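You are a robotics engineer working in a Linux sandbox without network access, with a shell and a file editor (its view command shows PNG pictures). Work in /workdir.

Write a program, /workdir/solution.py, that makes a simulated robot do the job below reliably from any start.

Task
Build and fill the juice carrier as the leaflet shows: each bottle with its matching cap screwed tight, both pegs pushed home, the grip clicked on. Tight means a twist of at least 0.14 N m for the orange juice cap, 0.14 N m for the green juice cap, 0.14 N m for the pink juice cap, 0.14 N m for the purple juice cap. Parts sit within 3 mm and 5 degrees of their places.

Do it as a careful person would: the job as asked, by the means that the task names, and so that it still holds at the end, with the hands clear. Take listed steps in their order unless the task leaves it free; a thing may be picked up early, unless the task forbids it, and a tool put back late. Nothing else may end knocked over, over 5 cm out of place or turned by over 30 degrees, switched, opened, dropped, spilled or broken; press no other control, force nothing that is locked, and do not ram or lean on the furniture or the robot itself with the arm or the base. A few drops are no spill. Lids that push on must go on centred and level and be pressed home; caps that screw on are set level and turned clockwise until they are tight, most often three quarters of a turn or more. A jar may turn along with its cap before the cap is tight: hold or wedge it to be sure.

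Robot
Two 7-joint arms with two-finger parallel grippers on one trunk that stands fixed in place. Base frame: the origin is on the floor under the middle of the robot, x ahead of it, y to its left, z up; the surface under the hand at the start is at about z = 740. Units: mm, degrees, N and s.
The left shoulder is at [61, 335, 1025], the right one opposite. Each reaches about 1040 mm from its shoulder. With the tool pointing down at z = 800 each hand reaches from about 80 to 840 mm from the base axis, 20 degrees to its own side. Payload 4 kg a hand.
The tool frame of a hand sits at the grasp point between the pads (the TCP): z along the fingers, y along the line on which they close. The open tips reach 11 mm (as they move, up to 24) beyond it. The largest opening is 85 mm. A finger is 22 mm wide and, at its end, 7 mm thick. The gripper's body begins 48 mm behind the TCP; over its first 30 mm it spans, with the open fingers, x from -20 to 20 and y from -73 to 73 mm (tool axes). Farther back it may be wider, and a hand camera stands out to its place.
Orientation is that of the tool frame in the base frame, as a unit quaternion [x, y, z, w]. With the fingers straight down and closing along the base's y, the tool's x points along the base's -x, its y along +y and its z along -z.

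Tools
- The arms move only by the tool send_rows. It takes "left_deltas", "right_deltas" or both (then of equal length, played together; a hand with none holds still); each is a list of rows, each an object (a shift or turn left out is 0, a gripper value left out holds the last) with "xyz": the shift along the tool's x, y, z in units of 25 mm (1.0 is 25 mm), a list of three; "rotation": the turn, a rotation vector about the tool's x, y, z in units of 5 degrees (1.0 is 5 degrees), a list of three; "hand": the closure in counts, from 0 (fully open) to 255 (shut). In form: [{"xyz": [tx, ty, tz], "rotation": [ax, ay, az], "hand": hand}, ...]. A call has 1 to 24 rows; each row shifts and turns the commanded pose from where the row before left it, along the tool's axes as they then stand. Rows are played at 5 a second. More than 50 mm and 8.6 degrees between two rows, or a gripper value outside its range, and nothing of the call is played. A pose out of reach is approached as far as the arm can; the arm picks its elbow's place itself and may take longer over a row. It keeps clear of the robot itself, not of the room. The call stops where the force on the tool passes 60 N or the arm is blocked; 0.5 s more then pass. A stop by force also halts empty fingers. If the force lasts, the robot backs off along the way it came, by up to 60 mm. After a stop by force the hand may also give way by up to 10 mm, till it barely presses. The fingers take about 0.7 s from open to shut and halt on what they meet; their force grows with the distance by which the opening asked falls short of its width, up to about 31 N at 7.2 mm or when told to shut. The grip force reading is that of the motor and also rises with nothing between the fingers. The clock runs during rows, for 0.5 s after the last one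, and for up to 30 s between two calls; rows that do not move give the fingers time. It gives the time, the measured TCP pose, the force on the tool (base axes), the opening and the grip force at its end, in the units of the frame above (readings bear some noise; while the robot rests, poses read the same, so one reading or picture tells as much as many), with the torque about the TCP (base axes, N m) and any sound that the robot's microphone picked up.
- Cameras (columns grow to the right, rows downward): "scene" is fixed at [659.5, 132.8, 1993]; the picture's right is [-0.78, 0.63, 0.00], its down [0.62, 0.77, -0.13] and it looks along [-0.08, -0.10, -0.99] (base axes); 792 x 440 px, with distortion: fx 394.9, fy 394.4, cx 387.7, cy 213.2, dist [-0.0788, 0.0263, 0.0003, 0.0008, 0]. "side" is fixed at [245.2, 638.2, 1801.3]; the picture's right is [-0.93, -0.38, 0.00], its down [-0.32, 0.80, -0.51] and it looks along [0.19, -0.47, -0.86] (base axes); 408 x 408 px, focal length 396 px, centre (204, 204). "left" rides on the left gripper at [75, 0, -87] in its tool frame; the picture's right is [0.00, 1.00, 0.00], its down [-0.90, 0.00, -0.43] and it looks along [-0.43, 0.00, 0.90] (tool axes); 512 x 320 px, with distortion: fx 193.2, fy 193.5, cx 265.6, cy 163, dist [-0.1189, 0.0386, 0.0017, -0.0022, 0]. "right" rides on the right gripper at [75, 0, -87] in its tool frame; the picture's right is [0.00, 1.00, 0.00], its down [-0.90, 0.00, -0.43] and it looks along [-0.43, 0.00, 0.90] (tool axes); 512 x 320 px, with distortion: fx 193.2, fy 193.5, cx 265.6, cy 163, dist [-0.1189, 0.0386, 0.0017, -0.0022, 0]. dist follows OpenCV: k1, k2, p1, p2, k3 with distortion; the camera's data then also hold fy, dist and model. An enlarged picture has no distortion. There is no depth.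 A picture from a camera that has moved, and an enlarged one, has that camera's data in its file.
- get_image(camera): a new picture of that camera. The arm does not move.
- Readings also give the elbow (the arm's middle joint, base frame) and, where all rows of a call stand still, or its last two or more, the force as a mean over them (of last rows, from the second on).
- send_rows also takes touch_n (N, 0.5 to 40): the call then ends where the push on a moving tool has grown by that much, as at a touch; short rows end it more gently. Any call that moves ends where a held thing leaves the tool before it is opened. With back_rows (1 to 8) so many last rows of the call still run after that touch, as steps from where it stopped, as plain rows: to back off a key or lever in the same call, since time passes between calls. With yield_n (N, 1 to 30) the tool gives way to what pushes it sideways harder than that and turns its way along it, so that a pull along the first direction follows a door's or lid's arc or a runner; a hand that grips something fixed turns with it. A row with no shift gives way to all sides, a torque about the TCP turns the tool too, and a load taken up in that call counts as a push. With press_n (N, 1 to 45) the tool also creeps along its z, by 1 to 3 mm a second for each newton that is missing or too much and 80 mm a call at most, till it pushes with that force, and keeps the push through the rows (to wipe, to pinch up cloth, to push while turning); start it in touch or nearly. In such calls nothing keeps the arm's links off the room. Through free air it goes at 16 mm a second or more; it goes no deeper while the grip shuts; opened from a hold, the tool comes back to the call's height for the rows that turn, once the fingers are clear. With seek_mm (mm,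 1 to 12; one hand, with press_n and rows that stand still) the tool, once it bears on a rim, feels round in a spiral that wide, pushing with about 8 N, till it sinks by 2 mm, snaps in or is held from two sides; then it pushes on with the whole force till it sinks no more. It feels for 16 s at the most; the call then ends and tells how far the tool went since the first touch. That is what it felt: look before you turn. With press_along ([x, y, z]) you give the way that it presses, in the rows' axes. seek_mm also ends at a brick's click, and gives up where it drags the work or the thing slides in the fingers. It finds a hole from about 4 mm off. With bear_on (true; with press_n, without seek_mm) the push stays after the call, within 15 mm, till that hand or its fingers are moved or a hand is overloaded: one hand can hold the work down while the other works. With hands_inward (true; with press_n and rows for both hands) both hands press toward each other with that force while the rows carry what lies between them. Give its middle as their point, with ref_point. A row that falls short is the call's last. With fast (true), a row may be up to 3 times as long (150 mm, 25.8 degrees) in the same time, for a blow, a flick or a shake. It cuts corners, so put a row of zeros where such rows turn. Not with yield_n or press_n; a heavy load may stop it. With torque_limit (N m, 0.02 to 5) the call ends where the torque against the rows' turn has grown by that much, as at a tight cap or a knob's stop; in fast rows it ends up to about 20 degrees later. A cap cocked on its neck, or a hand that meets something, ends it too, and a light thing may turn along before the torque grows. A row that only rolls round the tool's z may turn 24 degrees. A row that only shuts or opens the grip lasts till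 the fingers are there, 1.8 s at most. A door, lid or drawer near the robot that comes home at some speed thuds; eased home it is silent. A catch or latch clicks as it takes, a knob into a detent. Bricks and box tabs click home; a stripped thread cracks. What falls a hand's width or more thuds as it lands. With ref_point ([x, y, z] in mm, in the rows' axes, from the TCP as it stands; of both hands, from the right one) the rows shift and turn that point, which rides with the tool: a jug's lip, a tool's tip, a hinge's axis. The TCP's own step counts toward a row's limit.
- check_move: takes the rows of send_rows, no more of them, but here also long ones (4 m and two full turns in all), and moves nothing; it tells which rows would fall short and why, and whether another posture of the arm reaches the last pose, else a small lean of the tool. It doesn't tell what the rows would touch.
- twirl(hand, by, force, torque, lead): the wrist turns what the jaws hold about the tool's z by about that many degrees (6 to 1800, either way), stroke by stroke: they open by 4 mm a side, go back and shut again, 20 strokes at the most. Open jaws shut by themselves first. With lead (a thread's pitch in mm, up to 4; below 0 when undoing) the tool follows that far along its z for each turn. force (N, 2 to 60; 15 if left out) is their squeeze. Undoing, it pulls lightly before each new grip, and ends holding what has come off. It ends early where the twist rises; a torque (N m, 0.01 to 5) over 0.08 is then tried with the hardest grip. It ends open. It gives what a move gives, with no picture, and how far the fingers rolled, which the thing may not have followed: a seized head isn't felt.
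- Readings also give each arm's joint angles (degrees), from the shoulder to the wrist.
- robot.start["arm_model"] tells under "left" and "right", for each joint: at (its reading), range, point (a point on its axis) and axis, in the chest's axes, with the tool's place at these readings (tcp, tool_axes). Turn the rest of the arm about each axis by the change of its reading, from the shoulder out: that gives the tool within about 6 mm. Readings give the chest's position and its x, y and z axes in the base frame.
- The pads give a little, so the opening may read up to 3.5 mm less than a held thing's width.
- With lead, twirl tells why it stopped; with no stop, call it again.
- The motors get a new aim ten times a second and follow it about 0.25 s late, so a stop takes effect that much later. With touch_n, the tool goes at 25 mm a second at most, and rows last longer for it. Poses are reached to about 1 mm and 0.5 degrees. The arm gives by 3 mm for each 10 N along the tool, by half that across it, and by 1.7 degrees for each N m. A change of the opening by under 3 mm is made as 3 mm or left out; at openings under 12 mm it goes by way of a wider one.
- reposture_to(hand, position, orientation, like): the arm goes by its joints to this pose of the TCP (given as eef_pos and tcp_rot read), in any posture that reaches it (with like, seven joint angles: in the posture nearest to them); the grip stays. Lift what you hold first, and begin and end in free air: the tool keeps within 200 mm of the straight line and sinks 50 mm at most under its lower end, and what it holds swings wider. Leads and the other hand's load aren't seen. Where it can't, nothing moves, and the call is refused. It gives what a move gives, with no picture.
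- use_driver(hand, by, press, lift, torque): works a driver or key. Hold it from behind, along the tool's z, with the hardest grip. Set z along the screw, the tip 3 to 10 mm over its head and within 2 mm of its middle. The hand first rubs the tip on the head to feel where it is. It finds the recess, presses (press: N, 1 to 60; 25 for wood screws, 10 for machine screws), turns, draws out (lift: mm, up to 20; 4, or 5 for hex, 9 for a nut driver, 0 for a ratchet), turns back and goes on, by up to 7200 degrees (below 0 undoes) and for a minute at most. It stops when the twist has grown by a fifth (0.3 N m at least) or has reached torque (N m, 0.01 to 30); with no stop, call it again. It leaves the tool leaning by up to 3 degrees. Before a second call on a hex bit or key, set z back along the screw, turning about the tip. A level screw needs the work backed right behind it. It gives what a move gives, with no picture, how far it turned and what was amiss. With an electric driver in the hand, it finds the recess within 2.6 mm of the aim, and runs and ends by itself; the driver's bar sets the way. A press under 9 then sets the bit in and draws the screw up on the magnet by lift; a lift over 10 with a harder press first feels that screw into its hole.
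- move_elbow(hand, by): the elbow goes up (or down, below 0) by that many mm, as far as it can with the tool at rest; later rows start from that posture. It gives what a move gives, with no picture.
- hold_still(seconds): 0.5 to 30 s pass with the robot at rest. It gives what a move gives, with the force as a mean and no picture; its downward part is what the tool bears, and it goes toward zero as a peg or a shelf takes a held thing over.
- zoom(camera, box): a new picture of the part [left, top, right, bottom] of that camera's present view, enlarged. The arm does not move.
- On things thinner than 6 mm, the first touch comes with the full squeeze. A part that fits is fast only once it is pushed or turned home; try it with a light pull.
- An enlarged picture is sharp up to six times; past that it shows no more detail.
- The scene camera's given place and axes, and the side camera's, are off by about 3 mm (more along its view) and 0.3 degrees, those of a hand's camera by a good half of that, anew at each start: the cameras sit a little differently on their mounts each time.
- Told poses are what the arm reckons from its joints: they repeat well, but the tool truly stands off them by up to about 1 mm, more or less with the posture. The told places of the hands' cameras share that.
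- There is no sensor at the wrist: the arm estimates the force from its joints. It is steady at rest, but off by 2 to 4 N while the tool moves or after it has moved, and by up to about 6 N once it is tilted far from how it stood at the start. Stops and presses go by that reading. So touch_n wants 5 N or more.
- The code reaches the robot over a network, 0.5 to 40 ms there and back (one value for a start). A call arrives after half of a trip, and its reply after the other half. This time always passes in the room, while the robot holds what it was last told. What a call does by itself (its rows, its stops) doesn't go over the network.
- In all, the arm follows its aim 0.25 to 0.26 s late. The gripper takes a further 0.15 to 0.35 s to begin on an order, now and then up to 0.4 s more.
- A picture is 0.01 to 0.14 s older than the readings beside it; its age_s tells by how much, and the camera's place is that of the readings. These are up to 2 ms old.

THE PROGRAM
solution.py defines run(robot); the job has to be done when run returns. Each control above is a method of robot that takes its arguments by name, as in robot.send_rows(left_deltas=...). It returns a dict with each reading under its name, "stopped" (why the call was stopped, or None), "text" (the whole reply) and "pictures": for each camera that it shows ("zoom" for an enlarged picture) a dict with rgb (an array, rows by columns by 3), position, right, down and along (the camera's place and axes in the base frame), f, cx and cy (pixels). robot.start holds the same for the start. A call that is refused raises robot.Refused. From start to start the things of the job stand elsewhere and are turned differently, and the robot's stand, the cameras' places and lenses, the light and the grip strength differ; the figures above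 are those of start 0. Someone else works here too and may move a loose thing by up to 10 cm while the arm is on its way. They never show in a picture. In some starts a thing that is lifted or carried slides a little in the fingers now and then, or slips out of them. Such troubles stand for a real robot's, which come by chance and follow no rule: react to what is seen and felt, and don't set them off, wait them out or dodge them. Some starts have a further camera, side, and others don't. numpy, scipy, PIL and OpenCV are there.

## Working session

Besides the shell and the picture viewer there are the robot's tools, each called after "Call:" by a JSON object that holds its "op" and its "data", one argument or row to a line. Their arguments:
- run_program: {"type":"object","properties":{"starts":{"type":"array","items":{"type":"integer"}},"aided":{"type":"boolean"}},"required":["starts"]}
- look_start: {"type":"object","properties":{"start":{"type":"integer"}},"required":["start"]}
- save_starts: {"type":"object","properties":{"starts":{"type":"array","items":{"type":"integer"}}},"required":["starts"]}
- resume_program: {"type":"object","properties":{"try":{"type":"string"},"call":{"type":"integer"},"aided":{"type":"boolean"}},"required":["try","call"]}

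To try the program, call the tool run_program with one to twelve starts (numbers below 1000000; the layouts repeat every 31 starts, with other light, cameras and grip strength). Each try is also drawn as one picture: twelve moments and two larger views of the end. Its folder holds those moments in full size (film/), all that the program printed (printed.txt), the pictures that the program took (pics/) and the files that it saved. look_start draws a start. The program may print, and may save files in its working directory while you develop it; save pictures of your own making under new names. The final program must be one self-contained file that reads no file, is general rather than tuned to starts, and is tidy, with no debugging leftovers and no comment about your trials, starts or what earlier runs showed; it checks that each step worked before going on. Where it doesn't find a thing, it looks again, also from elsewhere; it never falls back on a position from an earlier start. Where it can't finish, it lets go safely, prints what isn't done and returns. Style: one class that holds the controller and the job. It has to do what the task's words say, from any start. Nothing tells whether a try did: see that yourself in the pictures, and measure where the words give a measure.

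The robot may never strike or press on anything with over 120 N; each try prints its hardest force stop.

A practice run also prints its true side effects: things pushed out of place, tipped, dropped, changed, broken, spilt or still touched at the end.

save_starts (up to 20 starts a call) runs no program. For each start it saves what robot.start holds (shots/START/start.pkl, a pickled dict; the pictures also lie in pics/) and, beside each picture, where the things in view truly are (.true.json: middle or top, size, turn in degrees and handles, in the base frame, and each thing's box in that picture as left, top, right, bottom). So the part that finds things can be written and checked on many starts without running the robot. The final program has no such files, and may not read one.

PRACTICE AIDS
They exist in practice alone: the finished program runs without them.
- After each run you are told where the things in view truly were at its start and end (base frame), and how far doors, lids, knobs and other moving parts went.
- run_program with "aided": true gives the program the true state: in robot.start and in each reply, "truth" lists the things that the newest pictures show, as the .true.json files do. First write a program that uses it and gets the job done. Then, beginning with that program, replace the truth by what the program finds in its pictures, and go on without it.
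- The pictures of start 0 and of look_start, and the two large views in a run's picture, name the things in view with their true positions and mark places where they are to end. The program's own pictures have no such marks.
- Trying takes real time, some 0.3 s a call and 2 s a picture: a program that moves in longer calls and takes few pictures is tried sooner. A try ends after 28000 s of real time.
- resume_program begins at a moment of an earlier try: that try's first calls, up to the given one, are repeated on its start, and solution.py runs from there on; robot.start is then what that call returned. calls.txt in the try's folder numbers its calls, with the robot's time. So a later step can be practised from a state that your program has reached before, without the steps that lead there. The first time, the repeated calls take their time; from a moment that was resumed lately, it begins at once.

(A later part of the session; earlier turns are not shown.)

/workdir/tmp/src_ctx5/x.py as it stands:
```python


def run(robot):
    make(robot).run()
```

```bash
cd /workdir && sed -n 1,310p src/e_job.py
```

```text
    # -------------------------------------------------------------- planning

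    def choose(self, name, pose, goals, grasps, rise=20.0, hands=SIDE):
        """Cost, hand, grasp and goal of the best way to take a thing from that pose to one of the goals."""
        points, options = self.obstacles(name), []
        for hand, hold in itertools.product(hands, grasps):
            tool = pose @ hold["pick"]
            cost = hold["cost"] + strain(hand, tool)
            cost = max(cost, hold["cost"] + strain(hand, frame(25 * Z) @ tool)) if cost < np.inf else cost
            for goal in goals if cost < np.inf else ():
                tool = goal @ hold["pose"]
                options.append((cost + max(strain(hand, tool), strain(hand, frame(rise * Z) @ tool)), hand, hold, goal))
        best, known = (np.inf, None, None, None), {}

        def crowding(tool, width, opening):
            key = tool.tobytes()
            if key not in known:
                known[key] = self.crowding(tool, width, opening, points)
            return known[key]

        for cost, hand, hold, goal in sorted(options, key=lambda option: option[0]):
            if cost >= best[0]:
                break
            cost += crowding(pose @ hold["pick"], hold["width"], hold["opening"])
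            if cost < best[0]:
                cost += crowding(frame(3 * Z) @ goal @ hold["pose"], hold["width"], min(85, hold["width"] + 8))
            if cost < best[0]:
                best = (cost, hand, hold, goal)
        return best

    def free_places(self, name, taken, hands=SIDE):
        """Poses on the table with room round them, away from the taken place, the handiest first."""
        points = self.obstacles(name)
        grid = np.array(list(itertools.product(range(330, 760, 25), range(-575, 600, 25))), float)
        size = norm(model_of(name)["corners"][:, :2], axis=1).max()
        room = np.minimum(cKDTree(points[:, :2]).query(grid)[0], norm(grid - place_of(taken)[:2], axis=1) - 150) - size
        here = place_of(self.pose(name))[:2]
        taker = max(hands, key=lambda hand: SIDE[hand] * here[1])
        spans = [norm(grid - SHOULDER[:2] * (1, side), axis=1) for side in (SIDE[taker], np.sign(here[1]))]
        cost = np.abs(spans[0] - 520) + 2 * (spans[1] - 650).clip(0) + 0.6 * norm(grid - here, axis=1) + 4 * (70 - room).clip(0)
        places = []
        for k in np.argsort(cost):
            if room[k] > 20 and len(places) < 4 and all(norm(grid[k] - other) > 70 for other in places):
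                places.append(grid[k])
        return [frame((*place, self.table), yaw) for place in places for yaw in range(0, 360, 30)]

    def plan(self, name, goals, rise, hands=SIDE):
        """Hand, grasp and goal to take a part to one of the goals. An awkward one is first moved to a better place."""
        kind = kind_of(name)
        cost, *choice = self.choose(name, self.pose(name), goals, GRASPS[kind], rise, hands)
        if cost > 9 and name not in RACK_SLOTS:
            stops = [(self.choose(name, place, goals, GRASPS[kind], rise, hands)[0], place)
                     for place in self.free_places(name, self.pose("base"), hands) if yaw_of(place) % 360 < SYMMETRY[kind] - 1]
            least = min([later for later, _ in stops], default=np.inf)
            places = [place @ frame(yaw=yaw) for later, place in stops if later <= least + 2
                      for yaw in range(0, 360, SYMMETRY[kind])]
            first, *move = self.choose(name, self.pose(name), places, ROUGH_GRASPS[kind])
            if max(first, least) + 3 < cost:
                self.relocate(name, *move)
                self.survey(name)
                cost, *choice = self.choose(name, self.pose(name), goals, GRASPS[kind], rise, hands)
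        if cost == np.inf:
            raise Setback(f"there is no way to take the {name}")
        return choice

    def seats(self, name, *seats):
        """The poses that a part may have in those seats in the base."""
        return [self.pose("base") @ seat @ frame(yaw=yaw) for seat in seats for yaw in range(0, 360, SYMMETRY[kind_of(name)])]

    # -------------------------------------------------------------- picking and placing

    def observe(self, name, views, shift, angle):
        """Notes exactly where pictures show a thing."""
        result = self.refine(name, views, shift, angle)
        loose = self.is_loose(name)
        if result["count"] < 30 and not loose:
            return
        if result["support"] < 0.3 or (loose and result["share"] < 0.25):
            if loose:
                self.lose(name)
            raise Setback(f"the {name} is not where it was")
        self.note(name, result["pose"])

    def inspect(self, hand, name, tool, shift=4.0, angle=4.0):
        """Looks at a thing from that pose of the hand."""
        self.reach(hand, tool)
        self.observe(name, [self.picture(hand, self.corners(name), 20)], shift, angle)

    def grip(self, hand, name, hold):
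        """Goes in with the open fingers and shuts them on a thing."""
        tool = self.pose(name) @ hold["pick"]
        tool = frame(max(0, self.table + 0.8 - lowest_point(tool, hold["width"])) * Z) @ tool
        self.slide(hand, tool @ frame(-40 * Z), gap=hold["opening"])
        if not self.slide(hand, tool, 10, touch_n=8):
            raise Setback(f"the fingers met something beside the {name}")
        self.set_gap(hand, 0)
        if not -4 < self.gap(hand) - hold["width"] < hold["slack"]:
            self.set_gap(hand, hold["opening"])
            raise Setback(f"the fingers missed the {name}")
        along = place_of(inv(self.pose(name) @ hold["pick"]) @ self.tool(hand)) * (1, 0, 1)
        self.held[hand], self.grip_gap[hand] = (name, frame(-along) @ inv(hold["pose"])), min(self.gap(hand), hold["width"])

    def take(self, hand, name, hold, lift=25.0):
        """Looks at a thing from close by, grips it and lifts it."""
        self.inspect(hand, name, self.pose(name) @ hold["pick"] @ frame(-85 * Z))
        self.grip(hand, name, hold)
        way = self.pose(name)[:3, 2] if name in self.racked else Z
        self.origin, self.racked = self.things.pop(name), [other for other in self.racked if other != name]
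        self.slide(hand, frame(lift * way) @ self.aim[hand], 10)

    def let_go(self, hand, opening, back=45.0):
        """Opens the fingers and draws them back."""
        name = self.held[hand][0]
        self.things[name] = self.pose(name)
        self.held[hand] = None
        self.set_gap(hand, opening)
        self.slide(hand, within_reach(hand, self.aim[hand] @ frame(-back * Z)), 20)

    def carry(self, hand, goal):
        """Takes the held thing to that pose."""
        tool = goal @ inv(self.held[hand][1])
        if is_level(tool) != is_level(self.aim[hand]):
            self.prepare(hand, tool)
        self.travel(hand, tool)

    def lower(self, hand, goal, step=5.0, touch=6.0):
        """Moves the held thing straight to that pose, or till it touches. Returns how far it is short."""
        tool = goal @ inv(self.held[hand][1])
        way = unit(place_of(tool) - place_of(self.aim[hand]))
        self.slide(hand, tool, step, touch_n=touch)
        return (place_of(tool) - place_of(self.tool(hand))) @ way

    def set_down(self, hand, goal):
        """Puts the held thing down at that pose."""
        name = self.held[hand][0]
        self.carry(hand, frame(20 * Z) @ goal)
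        self.check_load(hand, [self.picture(hand, self.corners(name), 20)])
        self.carry(hand, frame(15 * Z) @ goal)
        self.lower(hand, frame(-1.5 * Z) @ goal)
        self.let_go(hand, self.gap(hand) + (10 if name in RACK_SLOTS else 24))
        self.things[name] = goal

    def put_aside(self, hand):
        """Stands the held thing on a free place, or else puts it back where it was."""
        (name, held), points = self.held[hand], self.obstacles(self.held[hand][0])
        places = [] if name in ("base", "handle") else self.free_places(name, self.pose("base"), [hand])
        costs = [strain(hand, place @ inv(held)) for place in places]
        costs = [cost + self.crowding(frame(3 * Z) @ place @ inv(held), self.gap(hand), self.gap(hand), points)
                 if cost < 30 else cost for cost, place in zip(costs, places)]
        self.set_down(hand, [*places, self.origin][np.argmin([*costs, 30])])

    def relocate(self, name, hand, hold, goal):
        if hand is None:
            raise Setback(f"there is no way to move the {name}")
        self.take(hand, name, hold)
        self.set_down(hand, goal)

    def check_load(self, hand, views):
        """Fits the held thing to pictures: it may have slid or swung between the pads."""
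        name, axes = self.held[hand][0], self.tool(hand) @ frame(16 * Z)
        near, far = (0.3, 0.4, 1.2, 0.4, 0.8, 0.4), (4, 0.5, 5, 0.5, 6, 0.5)
        result = fit_twice(model_of(name), self.pose(name), views, near if len(views) == 1 else (2, 0.5, 2, 0.5, 2, 0.5), far,
                           axes, self.bodies(name))
        self.seen(name, views, result)
        self.held[hand] = (name, inv(self.tool(hand)) @ result["pose"])

    def side_view(self, hand, host, *names):
        """A picture of things by that hand's camera, made to agree with what is known of the host's pose."""
        view, model = self.picture(hand, self.corners(host, *names), 5), model_of(host)
        result = fit(model, self.pose(host), [view], (1.2, 1.2, 1.2, 0.1, 0.1, 0.1),
                     frame(apply(self.pose(host), model["middle"])), self.bodies(host))
        self.seen(host, [view], result)
        return {**view, "pose": self.pose(host) @ inv(result["pose"]) @ view["pose"]} if result["support"] > 0.4 else view

    def line_up(self, hand, hosts, place):
        """Carries the held part to a pose relative to the thing that takes it. Both hands' cameras look at them there."""
        name, other = self.held[hand][0], OTHER[hand]
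        self.carry(hand, self.pose(hosts[-1]) @ place)
        points = apply(self.pose(name), model_of(name)["edges"][:, 0])
        post = self.vantage(other, points[::len(points) // 50], lambda ray: abs(ray @ self.aim[hand][:3, 1]), name)
        if post is not None:
            self.prepare(other, post)
            self.travel(other, post, 85)
        for _ in range(3):
            self.carry(hand, self.pose(hosts[-1]) @ place)
            views = [self.picture(hand, self.corners(name, *hosts), 3)]
            for host in hosts:
                self.observe(host, views, 1.5, 1.5)
            self.check_load(hand, views if post is None else [*views, self.side_view(other, hosts[-1], name)])
            error = inv(self.pose(hosts[-1]) @ place) @ self.pose(name)
            if norm(place_of(error)) < 7 and norm(rotvec_of(error)) < 4:
                return

    def ease_in(self, hand, start, depth, radius):
        """Lowers the held part from that pose in small circles, so that it finds the edges of its opening."""
        back = inv(self.held[hand][1])
        self.slide(hand, start @ back, 15)
        poses = []
        for k, share in enumerate(np.linspace(0, 1, 2 * int(depth) + 1)[1:]):
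            swing = radius * min(1, 3 * np.sin(np.pi * share))
            poses.append(start @ frame((swing * np.cos(1.25 * k), swing * np.sin(1.25 * k), -depth * share)) @ back)
        return self.follow(hand, poses, touch_n=8)

    def feed(self, hand, goal, mouths):
        """Lowers the held part into its seat, circling at the heights of the mouths and wherever it catches."""
        name, mouths, catches = self.held[hand][0], list(mouths), 0
        while catches < 3:
            if mouths:
                start = goal @ frame((mouths.pop(0) + 2) * Z)
                free = self.pose(name)[2, 3] < start[2, 3] + 8 or self.lower(hand, start) < 2
                free = free and self.ease_in(hand, start, min(7, start[2, 3] - goal[2, 3]), 1 + 0.6 * catches)
            else:
                free = self.lower(hand, goal @ frame(-1 * Z)) < 4
                if free:
                    return True
            if not free:
                catches += 1
                mouths.insert(0, self.pose(name)[2, 3] - goal[2, 3] + 3)
        return False

    def misfit(self, hand, name, seat):
        """Looks at a part in the carrier and notes its pose. Returns that pose relative to its seat."""
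        views = [self.picture(hand, self.corners("base", name), 5)]
        self.observe("base", views, 3, 2)
        self.things[name] = self.pose("base") @ seat
        if norm(place_of(self.aim[OTHER[hand]]) - place_of(self.pose(name))) < 400:
            views.append(self.side_view(OTHER[hand], "base", name))
        result = fit_twice(model_of(name), self.pose(name), views, (1.5, 1.5, 1.5, 1, 1, 2), (6, 3, 6, 2, 2, 4),
                           others=self.bodies(name))
        result["share"] = paint_share(views[0], model_of(name), paint_of(name), result["pose"], self.bodies(name))
        self.seen(name, views, result)
        if result["support"] < 0.25 or result["share"] < 0.12:
            self.lose(name)
            raise Setback(f"the {name} is not in the carrier")
        self.things[name] = result["pose"]
        return inv(self.pose("base") @ seat) @ result["pose"]

    def confirm(self, hand, name, seat):
        """Counts a part as built if it is seen to sit in its seat."""
        error = self.misfit(hand, name, seat)
        if norm(place_of(error)) > 5 or norm(rotvec_of(error)) > 6:
            raise Setback(f"the {name} does not sit right")
        self.things[name] = self.pose("base") @ seat
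        self.built.append(name)

    # -------------------------------------------------------------- fallen parts

    def has_fallen(self, name):
        return self.is_loose(name) and kind_of(name) in PINCH_LINES and self.pose(name)[2, 2] < 0.994

    def way_to_rest(self, name, rest):
        """Cost, hand, grasp, goal and start of the best way to lay a fallen part on a free place, turned like that pose."""
        rest = frame(-place_of(rest)) @ rest
        rest = frame(-apply(rest, model_of(name)["corners"])[:, 2].min() * Z) @ rest
        goals, options = [place @ rest for place in self.free_places(name, self.pose("base"))], []
        holds = [hold for hold in pinches(kind_of(name)) if from_above(frame(self.table * Z) @ rest, hold, self.table)]
        for pose in same_poses(name, self.pose(name)):
            options.append((*self.choose(name, pose, goals, [hold for hold in holds if from_above(pose, hold, self.table)]), pose))
        return min(options, key=lambda option: option[0])

    def turn_up(self, name):
        """Stands a fallen part upright, with one hand or from hand to hand; or else lays it down so that it can be."""
        pose = self.pose(name)
        rests = [(0, np.eye(4)), *[(25, turn(rotvec)) for rotvec in SIDE_TURNS.get(kind_of(name), [])], (50, pose)]
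        options = [(way[0] + extra, *way[1:]) for extra, rest in rests for way in [self.way_to_rest(name, rest)]]
        if name in RACK_SLOTS:
            holds = [hold for hold in pinches(kind_of(name)) if hold["width"] > 6 and from_above(pose, hold, self.table)
                     and partners(name, hold["pose"], hold["width"])]
            cost, hand, hold, _ = self.choose(name, pose, [pose], holds)
            options.append((cost / 2 + 15, hand, hold, None, pose))
        cost, hand, hold, goal, self.things[name] = min(options, key=lambda option: option[0])
        if goal is not None or cost == np.inf:
            self.relocate(name, hand, hold, goal)
        else:
            self.take(hand, name, hold)
            self.hand_over(hand)
            self.put_aside(OTHER[hand])

    def meeting(self, giver):
        """The pose in the air at which the other hand can best take over the held board, and its hold."""
        (name, held), taker = self.held[giver], OTHER[giver]
        points, options = self.obstacles(name)[::2], []
        for hold in partners(name, inv(held), round(self.gap(giver))):
            level = swing(-inv(held)[:3, 2] - hold["pose"][:3, 2], Z) @ frame(-model_of(name)["middle"])
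            for x, y, height, yaw in itertools.product((380, 480), (-120, 0, 120), (90, 170, 260), range(0, 360, 20)):
                pose = frame((x, y, self.table + height), yaw) @ level
                tools = {giver: pose @ inv(held), taker: pose @ hold["pose"]}
                cost = sum(strain(hand, tool @ frame(-back * Z)) for hand, tool in tools.items() for back in (0, 85))
                options.append((cost + hold["cost"] + height / 50, tools, pose, hold))
        for cost, tools, pose, hold in sorted(options, key=lambda option: option[0]):
            if cost < np.inf and arms_apart(tools) > 200 and min(
                    self.clearance(tools[giver], 60, points, self.held[giver]), self.clearance(tools[taker], 60, points)) > 25:
                return pose, hold
        raise Setback(f"there is no room to hand over the {name}")

    def hand_over(self, giver):
        name, taker = self.held[giver][0], OTHER[giver]
        pose, hold = self.meeting(giver)
        self.carry(giver, pose)
        self.prepare(taker, pose @ hold["pose"])
        self.travel(taker, pose @ hold["pose"] @ frame(-85 * Z), 85)
        self.check_load(giver, [self.picture(hand, self.corners(name), 15) for hand in SIDE])
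        self.grip(taker, name, hold)
        self.held[giver] = None
        self.set_gap(giver, self.gap(giver) + 16)
        self.slide(giver, self.aim[giver] @ frame(-70 * Z), 20)
        self.park(giver)

    # -------------------------------------------------------------- the steps of the leaflet
```

```bash
cd /workdir && sed -n 310,620p src/e_job.py
```

```text
    # -------------------------------------------------------------- the steps of the leaflet

    def working_place(self):
        """A place for the base that both hands reach well, and the loose things that are in the way there."""
        room = np.array([[(-92, -88, 0), (92, 88, 40)], [(-100, -135, 60), (100, 135, 300)]], float)
        bodies = {name: apply(pose, model_of(name)["skin"][::3]) for name, pose in self.things.items() if name != "base"}
        options = []
        for x, y in itertools.product(range(400, 541, 20), range(-100, 61, 20)):
            spot = frame((x, y, self.table), 108)
            free = {name: box_distance(apply(inv(spot), points), room) for name, points in bodies.items()}
            blocking = [name for name in free if free[name] < 3]
            cost = norm((x - 450, 1.5 * y)) + 4 * max(0, 20 - min(v for v in free.values() if v >= 3))
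            cost += sum(1e4 if name in ("leaflet", "rack", *self.racked) else 110 for name in blocking)
            options.append((cost, spot, blocking))
        return min(options, key=lambda option: option[0])[1:]

    def place_base(self, name):
        """Brings the base within reach of both hands, with its peg holes to the left and right."""
        if self.scene_error is None:
            before = self.pose(name)
            hand = "left" if before[1, 3] > 0 else "right"
            self.inspect(hand, name, upright_tool(hand, place_of(before) + 190 * Z), 8, 3)
            self.scene_error = frame((place_of(self.pose(name)) - place_of(before)) * (1, 1, 0))
            self.things.update({other: self.scene_error @ pose for other, pose in self.things.items() if other != name})
        spot, blocking = self.working_place()
        for other in blocking:
            places = self.free_places(other, spot)
            self.relocate(other, *self.choose(other, self.pose(other), places, ROUGH_GRASPS[kind_of(other)])[1:])
            self.survey(name)
        error = inv(spot) @ self.pose(name)
        if norm(place_of(error)) > 8 or abs(wrap(yaw_of(error), 180)) > 6:
            hand, *move = self.choose(name, self.pose(name), [spot, spot @ frame(yaw=180)], GRASPS[name])[1:]
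            self.relocate(name, hand, *move)
        for hand in sorted(SIDE, key=lambda hand: abs(self.aim[hand][1, 3])):
            self.calibrate(hand)

    def insert(self, name, seats, mouths, aside, hands=SIDE, lift=25.0):
        """Takes a part and lowers it into one of the seats in the base. It is lined up that far aside of it."""
        hand, hold, goal = self.plan(name, self.seats(name, *seats), mouths[0] + 8, hands)
        seat = inv(self.pose("base")) @ goal
        if is_level(goal @ hold["pose"]):
            self.inspect(hand, "base", upright_tool(hand, place_of(self.pose("base")) + 200 * Z))
        self.take(hand, name, hold, lift)
        above = frame((mouths[0] + 8) * Z) @ seat
        for _ in range(3):
            self.line_up(hand, ["base"], frame(np.multiply(aside, np.sign(place_of(seat) + 1))) @ above)
            self.carry(hand, self.pose("base") @ above)
            if self.feed(hand, self.pose("base") @ seat, mouths):
                break
            self.slide(hand, self.pose("base") @ above @ inv(self.held[hand][1]), 15)
        else:
            raise Setback(f"the {name} does not go in")
        self.let_go(hand, hold["width"] + 8, 70)
        self.confirm(hand, name, seat)

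    def free_seats(self, name, seats):
        taken = [place_of(inv(self.pose("base")) @ self.pose(other)) for other in self.built if kind_of(other) == kind_of(name)]
        return [seat for seat in seats if all(norm(place_of(seat) - place) > 25 for place in taken)]

    def fit_slat(self, name):
        height = 12 if "plain" in name else 42
        self.insert(name, self.free_seats(name, [frame((0, y, height)) for y in (62.25, -62.25)]), (78 - height,), 25 * Y)

    def fit_divider(self, name):
        seat = frame(12 * Z, 90)
        if name in self.racked and abs((inv(self.pose("rack")) @ self.pose(name))[0, 3]) < 20:
            self.free_divider(seat)
        self.insert(name, [seat], (60, 8), 95 * X)

    def free_divider(self, seat):
        """Slides the divider along its slot till one end stands out far enough from the handle board to be gripped."""
        start, points, options = self.pose("divider"), self.obstacles("divider"), []
        for side in (-1, 1):
            end = start @ frame(42 * side * X)
            later = min(100, self.choose("divider", end, self.seats("divider", seat), GRASPS["divider"], 68)[0])
            for hand, pitch, roll in itertools.product(SIDE, (-20, -30, -40), (0, 8, -8)):
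                pusher = frame((-72 * side, 0, 52)) @ turn(roll * X) @ grasp((0, 0, 0), 0, 0, 90, pitch)["pose"]
                cost = sum(strain(hand, tool) + max(0, 10 - self.clearance(tool, 0, points))
                           for tool in (start @ pusher, end @ pusher))
                options.append((cost + later + abs(roll) / 4, hand, side, pusher))
        _, hand, side, pusher = min(options, key=lambda option: option[0])
        self.inspect(hand, "divider", start @ pusher @ frame(-85 * Z))
        start = self.pose("divider")
        ready = start @ frame(-7 * side * X) @ pusher
        self.slide(hand, ready @ frame(-45 * Z), gap=0)
        if not self.slide(hand, ready, 10, touch_n=8):
            raise Setback("the fingers met something beside the divider")
        self.slide(hand, start @ frame(42 * side * X) @ pusher, 6, touch_n=8)
        self.things["divider"] = start @ frame((inv(start) @ self.tool(hand) @ inv(pusher))[0, 3] * X)
        self.slide(hand, self.aim[hand] @ frame(-45 * Z))

    def fit_bottle(self, name):
        self.insert(name, [frame((*CELLS[name.split()[0]], 12))], (66, 8), 0 * X)

    def fit_cap(self, name):
        bottle = name.replace("cap", "bottle")
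        seats = [self.pose(bottle) @ frame(CAP_HEIGHT * Z, yaw) for yaw in range(0, 360, 30)]
        hand, hold, goal = self.plan(name, seats, 20)
        seat = inv(self.pose(bottle)) @ goal
        self.take(hand, name, hold)
        for _ in range(3):
            self.line_up(hand, ["base", bottle], seat @ frame(27 * Z - 40 * hold["pose"][:3, 0]))
            goal = self.pose(bottle) @ seat
            self.carry(hand, goal @ frame(22 * Z))
            if self.feed(hand, goal @ frame(4.5 * Z), (7.5,)) and self.screw_on(hand, goal):
                break
            self.slide(hand, frame(20 * Z) @ self.aim[hand], 3)
        else:
            raise Setback(f"the {name} does not screw on")
        self.let_go(hand, 50)
        self.things[name] = self.pose(bottle) @ seat
        self.built.append(name)
        self.inspect(hand, "base", self.aim[hand] @ frame(-50 * Z), 5, 6)

    def twirl(self, hand, **options):
        reply = self.call("twirl", hand=hand, force=20, **options)
        self.reset_aim(hand)
        self.set_gap(hand, 0)
        self.check_hold(hand)
        return reply

    def screw_on(self, hand, goal):
        """Turns the held cap till it is tight. If it does not run down to the goal, it is taken off again."""
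        name = self.held[hand][0]
        self.lower(hand, goal @ frame(-3 * Z), 2)
        reply = self.twirl(hand, by=900, torque=0.2, lead=3.3)
        if not reply["stopped"] or reply["fingers rolled"] < 150 or self.pose(name)[2, 3] > goal[2, 3] + 5:
            self.twirl(hand, by=-600, lead=-3.3)
            return False
        # A last turn with the hardest grip; then back, so that the bottle stands square in its cell again.
        self.call("send_rows", **{f"{hand}_deltas": [{}] * 3 + [{"rotation": [0, 0, 0.3]}] * 8}, press_n=8)
        self.reset_aim(hand)
        self.slide(hand, self.aim[hand] @ frame(-1.5 * Z, -8), 1)
        return True

    def fit_handle(self, name):
        self.insert(name, [frame(12 * Z)], (66, 30, 8), 60 * Z, lift=30)

    def wall(self, hand):
        """The base's pose, turned so that its x axis points out of the peg hole on that hand's side."""
        base = self.pose("base")
        return base @ frame(yaw=0 if base[1, 0] * SIDE[hand] > 0 else 180)

    def peg_in(self, hand):
        """The peg that is in the hole on that hand's side."""
        return next((peg for peg in PEGS if peg in self.built and (inv(self.wall(hand)) @ self.pose(peg))[0, 3] > 0), None)

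    def stand_by(self, hand, x, gap, distance):
        """Brings the finger tips level with the peg hole, that far from touching at x. Returns the touching pose."""
        touching = self.wall(hand) @ grasp((x, 0, 59.5), gap, gap, 180, -25, inset=0)["pose"] @ frame(11 * X)
        clear, near = [frame(d * self.wall(hand)[:3, 0]) @ touching for d in (distance + 12, distance)]
        self.prepare(hand, clear)
        self.travel(hand, clear @ frame(-60 * Z), gap)
        if not self.slide(hand, clear, 12, touch_n=8):
            raise Setback("the fingers met something beside the carrier")
        self.slide(hand, near, 6)
        return touching

    def squeeze(self, hand, home):
        """Pushes a peg till the tool is at that pose, while the other hand backs the carrier. Returns how far it is short."""
        other, inward = OTHER[hand], -self.wall(hand)[:3, 0]
        backing = self.stand_by(other, WALL, 44, 3)
        start = dict(self.aim)
        for advance in np.arange(3, 50, 2.5):
            free = self.slide_both({hand: frame(advance * inward) @ start[hand],
                                    other: frame(-advance * inward) @ start[other]}, 4)
            short = place_of(home - self.tool(hand) + self.tool(other) - backing) @ inward
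            push = (self.force(other) - self.force(hand)) @ inward / 2
            if not free or short < -6 or push > (40 if 2 < short < 16 else 26):
                break
        self.slide_both({arm: self.tool(arm) for arm in SIDE}, 4)
        self.note("base", frame(place_of(self.tool(other) - backing) @ inward * inward) @ self.pose("base"))
        self.slide(other, frame(12 * inward) @ self.aim[other], 6)
        self.slide(other, self.aim[other] @ frame(-60 * Z), 20)
        return short

    def fit_peg(self, name):
        """Pushes a peg into a free hole, with the hand on that side."""
        leftmost = max((peg for peg in PEGS if peg in self.things), key=lambda peg: self.pose(peg)[1, 3])
        hand = min(SIDE, key=lambda hand: (self.peg_in(hand) is not None, (hand == "left") != (name == leftmost)))
        seat = inv(self.pose("base")) @ self.wall(hand) @ frame(PEG_SEAT)
        _, hold, _ = self.plan(name, [self.pose("base") @ seat @ frame(10 * X)], 20, [hand])
        self.take(hand, name, hold)
        for _ in range(3):
            self.line_up(hand, ["base"], seat @ frame(32 * X))
            self.slide(hand, self.pose("base") @ seat @ frame(24 * X) @ inv(self.held[hand][1]), 3)
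            self.lower(hand, self.pose("base") @ seat @ frame(12 * X), 1.5, 15)
            self.observe("base", [self.picture(hand, self.corners(name, "base"), 3)], 4, 3)
            if self.squeeze(hand, self.pose("base") @ seat @ inv(self.held[hand][1])) < 15:
                break
            self.slide(hand, frame(15 * self.pose(name)[:3, 0]) @ self.aim[hand], 3)
        else:
            raise Setback(f"the {name} does not go in")
        self.let_go(hand, 30)
        self.built.append(name)

    def peg_standing_out(self, hand):
        """How far the peg on that hand's side is from home, as seen from straight above."""
        seat = self.wall(hand) @ frame(PEG_SEAT)
        self.reach(hand, upright_tool(hand, place_of(seat) + 180 * Z) @ frame(-75 * X))
        return self.misfit(hand, self.peg_in(hand), inv(self.pose("base")) @ seat)[0, 3]

    def press_pegs(self, name):
        """Looks at both pegs, and pushes with the shut fingers on one that is not home."""
        for hand in SIDE:
            distance = self.peg_standing_out(hand)
            if distance > 1.3:
                self.squeeze(hand, self.stand_by(hand, PEG_SEAT[0] + 8.75, 0, distance + 3))
                self.slide(hand, frame(12 * self.wall(hand)[:3, 0]) @ self.aim[hand], 6)
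                self.slide(hand, self.aim[hand] @ frame(-60 * Z), 20)
                if self.peg_standing_out(hand) > 2.2:
                    raise Setback("a peg is not home")

    def fit_grip(self, name):
        self.sounds.clear()
        hand, hold, goal = self.plan(name, self.seats(name, frame(183 * Z)), 30)
        seat = inv(self.pose("handle")) @ goal
        self.take(hand, name, hold)
        self.line_up(hand, ["base", "handle"], seat @ frame((0, 25, 24)))
        goal = self.pose("handle") @ seat
        self.carry(hand, goal @ frame(24 * Z))
        self.ease_in(hand, goal @ frame(17 * Z), 6, 0.8)
        if self.lower(hand, goal @ frame(-2 * Z), 2, 7) > 8:
            raise Setback("the grip does not go over the handle")
        self.let_go(hand, 28, 30)
        self.things[name] = goal
        self.built.append(name)

    def click_grip(self, name):
        """Presses the grip down with the shut fingers till it snaps in."""
        tips = [grasp((0, 0, 20), 0, 0, yaw, inset=0)["pose"] for yaw in (0, 180)]
        hand, tip = min(itertools.product(SIDE, tips), key=lambda option: strain(option[0], self.pose(name) @ option[1]))
        self.inspect(hand, name, self.pose(name) @ tip @ frame(-70 * Z), 2, 2)
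        pusher = self.pose(name) @ tip
        self.slide(hand, pusher @ frame(-30 * Z), gap=0)
        self.slide(hand, pusher @ frame(-5 * Z), 10)
        for depth in range(0, 42, 3):
            self.aim[hand], rows = pusher @ frame(depth * Z), rows_along(self.aim[hand], [pusher @ frame(depth * Z)])
            if self.call("send_rows", **{f"{hand}_deltas": rows})["stopped"]:
                self.reset_aim(hand)
            if self.reading["stopped"] or self.force(hand)[2] > (20 if self.sounds else 50):
                break
        self.slide(hand, pusher @ frame(-70 * Z), 15)
        if not self.sounds:
            raise Setback("the grip did not click")

    # -------------------------------------------------------------- the job

    def recover(self):
        """After a setback: puts down what is held and draws the hands back."""
        for hand in sorted(SIDE, key=lambda hand: self.held[hand] is not None):
            self.reset_aim(hand)
            if self.held[hand]:
                self.park(OTHER[hand])
                self.put_aside(hand)
            elif norm(place_of(self.aim[hand])[:2]) < 760 or self.aim[hand][2, 3] < self.table + 220:
                self.slide(hand, within_reach(hand, self.aim[hand] @ frame(-50 * Z)), 20)

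    def steps(self):
        """The steps that are still to do, in the leaflet's order: title, the thing that it needs, and method."""
        parts = [(f"{colour} slat {k}", self.fit_slat) for colour in ("plain", "green") for k in (1, 2)]
        parts += [("divider", self.fit_divider), *[(f"{colour} bottle", self.fit_bottle) for colour in CELLS]]
        parts += [*[(f"{colour} cap", self.fit_cap) for colour in CELLS], ("handle", self.fit_handle)]
        parts += [(peg, self.fit_peg) for peg in PEGS]
        steps = [("placing the base", "base", self.place_base), *[(name, name, step) for name, step in parts],
                 ("pressing the pegs", "base", self.press_pegs),
                 ("grip", "grip", self.fit_grip), ("clicking the grip", "grip", self.click_grip)]
        return [step for step in steps if step[0] not in self.built + self.finished]

    def attempt(self, title, action):
        try:
            action()
        except (Setback, self.robot.Refused) as trouble:
            print(f"{title}: {trouble}")
            return False
        return True

    def do_step(self, title, name, step):
        self.survey(name)
        for other in KIT:
            for _ in range(3):
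                if self.has_fallen(other):
                    self.turn_up(other)
        step(name)
        if title != name:
            self.finished.append(title)

    def run(self):
        setbacks = []
        while self.steps():
            title, name, step = self.steps()[0]
            if not self.attempt(title, lambda: self.do_step(title, name, step)):
                setbacks.append(title)
                recovered = any(self.attempt("drawing back", self.recover) for _ in range(3))
                if not recovered or setbacks.count(title) > 5:
                    break
                if self.is_loose(name):
                    self.lose(name)
        for hand in SIDE:
            self.attempt("clearing the hands", lambda: self.park(hand))
        print("Not done:", ", ".join(step[0] for step in self.steps())) if self.steps() else print("The carrier is done.")
```

```bash
cd /workdir && cat src/dev.py src/x.py; cat lg.sh; cat ed.py; cat t16.py | head -40; cat sheet.py
```

```text
# ================================================================== development only
import pickle, os, time, glob, traceback
TRUE = {"carrier base": "base", "cross divider": "divider", "handle board": "handle", "mango juice bottle": "orange bottle",
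        "lime juice bottle": "green bottle", "guava juice bottle": "pink bottle", "grape juice bottle": "purple bottle",
        "orange juice cap": "orange cap", "green juice cap": "green cap", "pink juice cap": "pink cap", "purple juice cap": "purple cap"}

def true_pose(t):
    return frame(t["centre"], t["yaw"]) @ frame((10.25 * (t["name"] == "locking peg"), 0, -t["size"][2] / 2))

def log(*a):
    with open("log.txt", "a") as f: print(*a, file=f)

def slim(view):
    return {k: v for k, v in view.items() if k not in ("tones", "colours", "paints", "vacant", "covers")}

class Dev(CarrierJob):
    n = 0
    ncalls = 0
    stop_before = None
    def call(self, control, **a):
        self.ncalls += 1
        r = super().call(control, **a)
        odd = [l for l in r["text"].split("\n") if not l.startswith(("clock", "left_", "right_", "chest", "picture", "stopped")) and l.strip() and "joints allow" not in l and "stops so far" not in l]
        if control == "reposture_to": log(f"   [{self.ncalls}] reposture", a["hand"], np.round(a["like"]), r[a["hand"] + "_joint angles"], r["stopped"], odd)
        if control == "twirl": log(f"   [{self.ncalls}] twirl", a["by"], r["stopped"], r.get("fingers rolled"), odd[:3])
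        if control == "send_rows":
            hands = [h for h in SIDE if h + "_deltas" in a]
            if len(hands) == 2 or "press_n" in a: log(f"   [{self.ncalls}] press", [(r[h + "_eef_pos"], r[h + "_wrist_force"], r[h + "_moment"][2]) for h in hands])
            if r["stopped"] or odd:
                log(f"   [{self.ncalls}]", str(r["stopped"])[:150].replace("the force on the tool changed by as much as was asked", "TOUCH")[:90], str(odd)[:200], [r[h + "_joint angles"] for h in hands] if "touch_n" not in a else "")
        if r.get("truth") and a.get("camera") == "scene" and control == "get_image": self.truth = r["truth"]
        return r

    def set_gap(self, hand, gap):
        super().set_gap(hand, gap)
        if gap == 0: log(f"   [{self.ncalls}] shut {hand}", self.gap(hand), self.force(hand))

    def lower(self, hand, goal, *a, **k):
        r = super().lower(hand, goal, *a, **k)
        log(f"   [{self.ncalls}] lower short {r:.1f}", self.force(hand))
        return r

    def squeeze(self, hand, home):
        r = super().squeeze(hand, home)
        log(f"   [{self.ncalls}] squeeze short {r:.1f}")
        return r

    def take(self, hand, name, hold, *a):
        log(f"   take {name} {hand}", tool_numbers(hand, self.pose(name) @ hold["pick"]).round(), posture(hand, self.pose(name) @ hold["pick"]).round())
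        super().take(hand, name, hold, *a)

    def calibrate(self, hand):
        super().calibrate(hand)
        e = inv(frame(place_of(self.mount[hand]))) @ self.mount_error[hand] @ frame(place_of(self.mount[hand]))
        log("   calibrated", hand, place_of(e).round(1), rotvec_of(e).round(2), place_of(self.pose("base")).round(1))

    def overview(self):
        c = self.ncalls
        v = super().overview()
        self.n += 1
        cv2.imwrite(f"f{self.n:03d}_top.jpg", v["rgb"][:, :, ::-1])
        if not os.path.exists("top.pkl") and not self.built: pickle.dump({"view": slim(v), "truth": getattr(self, "truth", [])}, open("top.pkl", "wb"))
        self.finds = [f"  f{self.n:03d} top({self.ncalls - c}):"]
        return v

    def found(self, name, view, pose, merit):
        old = self.things.get(name)
        d = 999 if old is None else norm(place_of(old) - place_of(pose))
        self.finds.append(f"{name[:2]}{name.split()[-1][0]} {merit:.2f}" + (f" AT {place_of(pose).round().astype(int).tolist()} {yaw_of(pose):.0f} d{d:.0f}" if d > 6 else ""))

    def survey(self, name):
        self.finds = []
        try: super().survey(name)
        finally:
            log(*self.finds)
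            self.tell()

    def tell(self):
        now = {}
        for t in getattr(self, "truth", []):
            k = t["name"]
            while k in now: k += "+"
            now[k] = (*[int(v) for v in t["centre"]], int(t["yaw"]), t.get("tilt"))
        old = getattr(self, "told", {})
        ch = [f"{k} {v}" for k, v in now.items() if k in old and (norm(np.subtract(v[:3], old[k][:3])) > 1.5 or abs(wrap(v[3] - old[k][3])) > 1 or v[4] != old[k][4])]
        if ch: log("  truth:", "; ".join(ch))
        self.told = now

    def picture(self, camera, *a, **k):
        v = super().picture(camera, *a, **k)
        if camera in SIDE:
            v["grippers"] = [((round(self.gap(camera)), 16), self.tool(camera)), ((round(self.gap(OTHER[camera])),), self.tool(OTHER[camera]))]
        return v

    def draw(self, name, views, res):
        ims = []
        for view in views:
            im = cv2.resize(view["rgb"], None, fx=2, fy=2, interpolation=cv2.INTER_CUBIC).copy()
            for v, P, uv, n, w in res["matches"] if res else []:
                if v is view:
                    q = project(view, apply(res["pose"], P))
                    for a, b, nn, ww in zip(q, uv, n, w):
                        ok = abs((a - b) @ nn) < 1 and ww > 0.01
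                        cv2.circle(im, tuple(int(round(t * 16)) for t in (a + 0.5) * 2 - 0.5), 18, (0, 255, 255) if ok else (255, 0, 0), -1, cv2.LINE_AA, 4)
            ims.append(cv2.resize(im, (1024, 640)))
        self.n += 1
        cv2.imwrite(f"f{self.n:03d}_{name.replace(' ', '_')}.jpg", np.hstack(ims)[:, :, ::-1])

    def dump(self, **k):
        with open(f"f{self.n:03d}.pkl", "wb") as f:
            pickle.dump({**k, "views": [slim(v) for v in k["views"]], "things": dict(self.things), "held": dict(self.held), "tools": {h: self.tool(h) for h in SIDE}, "gaps": {h: self.gap(h) for h in SIDE}}, f)

    def hunted(self, name, views, spot, res):
        if views: self.draw("hunt " + name, views, res)
        self.dump(name=name, views=views, spot=spot, new=res and res["pose"], truth=getattr(self, "truth", []))
        log(f"  f{self.n:03d} HUNT {name} at {spot.round()} views {len(views)}:", res and f"sup {res['support']:.2f}/{res['count']} col {res['share']:.2f} mid {apply(res['pose'], model_of(name)['middle']).round(1)} up {res['pose'][2, :3].round(2)}", f"cpu {time.process_time():.0f}")

    def seen(self, name, views, res):
        self.draw(name, views, res)
        old = self.pose(name)
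        self.dump(name=name, views=views, old=old, new=res["pose"])
        who = traceback.extract_stack()[-2].name
        who = traceback.extract_stack()[-4].name if who == "refine" else who
        c = frame(model_of(name)["middle"])
        d = inv(old @ c) @ res["pose"] @ c
        if who == "check_load":
            t = self.tool(next(h for h in SIDE if self.held[h] and self.held[h][0] == name)) @ frame(16 * Z)
            d = inv(t) @ res["pose"] @ inv(old) @ t
        log(f"  f{self.n:03d} {who}{len(views)} {name}: sup {res['support']:.2f}/{res['count']} col {res.get('share', -1):.2f} at {place_of(res['pose']).round(1)} {yaw_of(res['pose']):.1f} d {place_of(d).round(1)} {rotvec_of(d).round(1)}")

    def state(self):
        s = {k: v for k, v in self.__dict__.items() if k not in ("robot", "lens", "top", "tiles")}
        s["top"], s["tiles"] = None, {}
        s["reading"] = {k: v for k, v in self.reading.items() if k != "pictures"}
        s["lens"] = {c: {**slim(l), "rgb": np.zeros(l["rgb"].shape[:2] + (0,))} for c, l in self.lens.items()}
        return s

    def mark(self, label):
        log(f"== {label} call {self.ncalls} clock {self.reading['clock']} real {time.time() - T0:.0f} cpu {time.process_time():.0f}")
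        with open(f"state_{self.reading['clock']:.1f}_{self.ncalls}.pkl", "wb") as f:
            pickle.dump(self.state(), f)

    def attempt(self, title, action):
        self.mark(title)
        if title == self.stop_before: raise SystemExit
        def loud():
            try: action()
            except Exception as e:
                log("!!", title, repr(e))
                if not isinstance(e, (Setback, self.robot.Refused)):
                    log(traceback.format_exc()); raise Setback("BUG " + repr(e))
                raise
        return super().attempt(title, loud)

T0 = time.time()

def make(robot):
    if robot.start["clock"] == 0: return Dev(robot)
    files = [f for f in glob.glob("/workdir/runs/*/state_*.pkl") if abs(float(f.split("_")[-2]) - robot.start["clock"]) < 6]
    for f in sorted(files, key=lambda f: (round(abs(float(f.split("_")[-2]) - robot.start["clock"])), -os.path.getmtime(f))):
        s = pickle.load(open(f, "rb"))
        if all(norm(np.subtract(s["reading"][k], robot.start[k])) < 3 for k in ("left_eef_pos", "right_eef_pos")):
            job = Dev.__new__(Dev)
            job.__dict__.update(s); job.robot = robot; job.reading.update(robot.start); job.stop_before = None
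            log("resumed", f)
            return job
    raise RuntimeError("no state")


class Dropper(Dev):
    def drop(self, name, height, tilt, rng):
        self.survey(name)
        if name == "divider" and name in self.racked: self.free_divider(frame(12 * Z, 90))
        places = self.free_places(name, self.pose("base"))
        goals = [frame(height * Z) @ p @ turn(tilt) for p in places]
        _, hand, hold, goal = self.choose(name, self.pose(name), goals, GRASPS[kind_of(name)])
        if hand is None: raise Setback("cannot drop")
        self.take(hand, name, hold, 30)
        self.carry(hand, goal)
        log("   DROP", name, place_of(goal).round())
        self.lose(name)
        self.set_gap(hand, 70)
        self.slide(hand, within_reach(hand, self.aim[hand] @ frame(-40 * Z)))

    def test(self, plan):
        rng = np.random.default_rng(0)
        self.attempt("base", lambda: self.do_step("placing the base", "base", self.place_base))
        for name, height, tilt in plan:
            self.attempt("drop " + name, lambda: self.drop(name, height, tilt, rng))
            for _ in range(2):
                if self.attempt("right " + name, lambda: self.do_step(name, name, lambda n: None)): break
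                self.attempt("recover", self.recover)
                if self.is_loose(name): self.lose(name)
        self.survey("base")


def run(robot):
    print(os.getcwd())
    if np.allclose(robot.start["left_eef_pos"], [446.6, 108.3, 1033.2], atol=0.5):
        Dropper(robot).test([("green slat 1", 30, 25 * X), ("pink cap", 70, 50 * X), ("pink bottle", 40, 30 * X), ("plain slat 1", 50, -25 * X),
                             ("grip", 50, 45 * X), ("divider", 30, 20 * X), ("peg 1", 60, 40 * Y), ("green cap", 90, 60 * Y)])
    else:
        make(robot).run()
#!/bin/bash
# short digest of a run's log
for d in "$@"; do echo "#### $d: $(cat runs/$d/printed.txt | grep -v 'force stop' | head -12 | cut -c1-160 | tr '\n' '|')"; tail -1 runs/$d/log.txt; grep -E '^!!' runs/$d/log.txt | cut -c1-160 | head -12; done
def sub(path, old, new, count=1):
    s=open(path).read()
    assert old in s, (path, old[:60])
    open(path,'w').write(s.replace(old,new,count))
def between(path, a, b, new):
    s=open(path).read()
    i=s.index(a); j=s.index(b,i+1)
    open(path,'w').write(s[:i]+new+s[j:])
import pickle,glob,numpy as np,cv2,geo
from solution import *
import solution as S
np.set_printoptions(precision=2,suppress=True,linewidth=200)
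def revive(v):
    w=as_view({k:x for k,x in v.items() if k not in ('pose','grippers')}); w['pose']=v['pose']
    w['covers']=[(gripper_body(*a),t) for a,t in v.get('grippers',[])]
    return w
def load(f):
    d=pickle.load(open(f,'rb')); v=d['view'] if 'view' in d else d['views'][0]
    w=revive(v)
    hand=min(SIDE,key=lambda h:norm(place_of(d['tools'][h])-place_of(w['pose'])))
    w['covers']=w['covers'] or [(gripper_body(round(d['gaps'][hand]),16),d['tools'][hand])]
    return d,w,hand
import sys,glob,cv2,numpy as np,geo
d=sys.argv[1]; ims=[]
for k in sys.argv[2:]:
    f=glob.glob(f'{d}/f{int(k):03d}_*.jpg')[0]; im=cv2.imread(f)[:,:,::-1]
    im=cv2.resize(im,(768,int(768*im.shape[0]/im.shape[1])),interpolation=cv2.INTER_AREA).copy(); cv2.putText(im,f.split('/')[-1],(5,20),0,0.6,(255,0,255),2); ims.append(im)
geo.save('tmp/a.png',geo.tile(ims,2))
```

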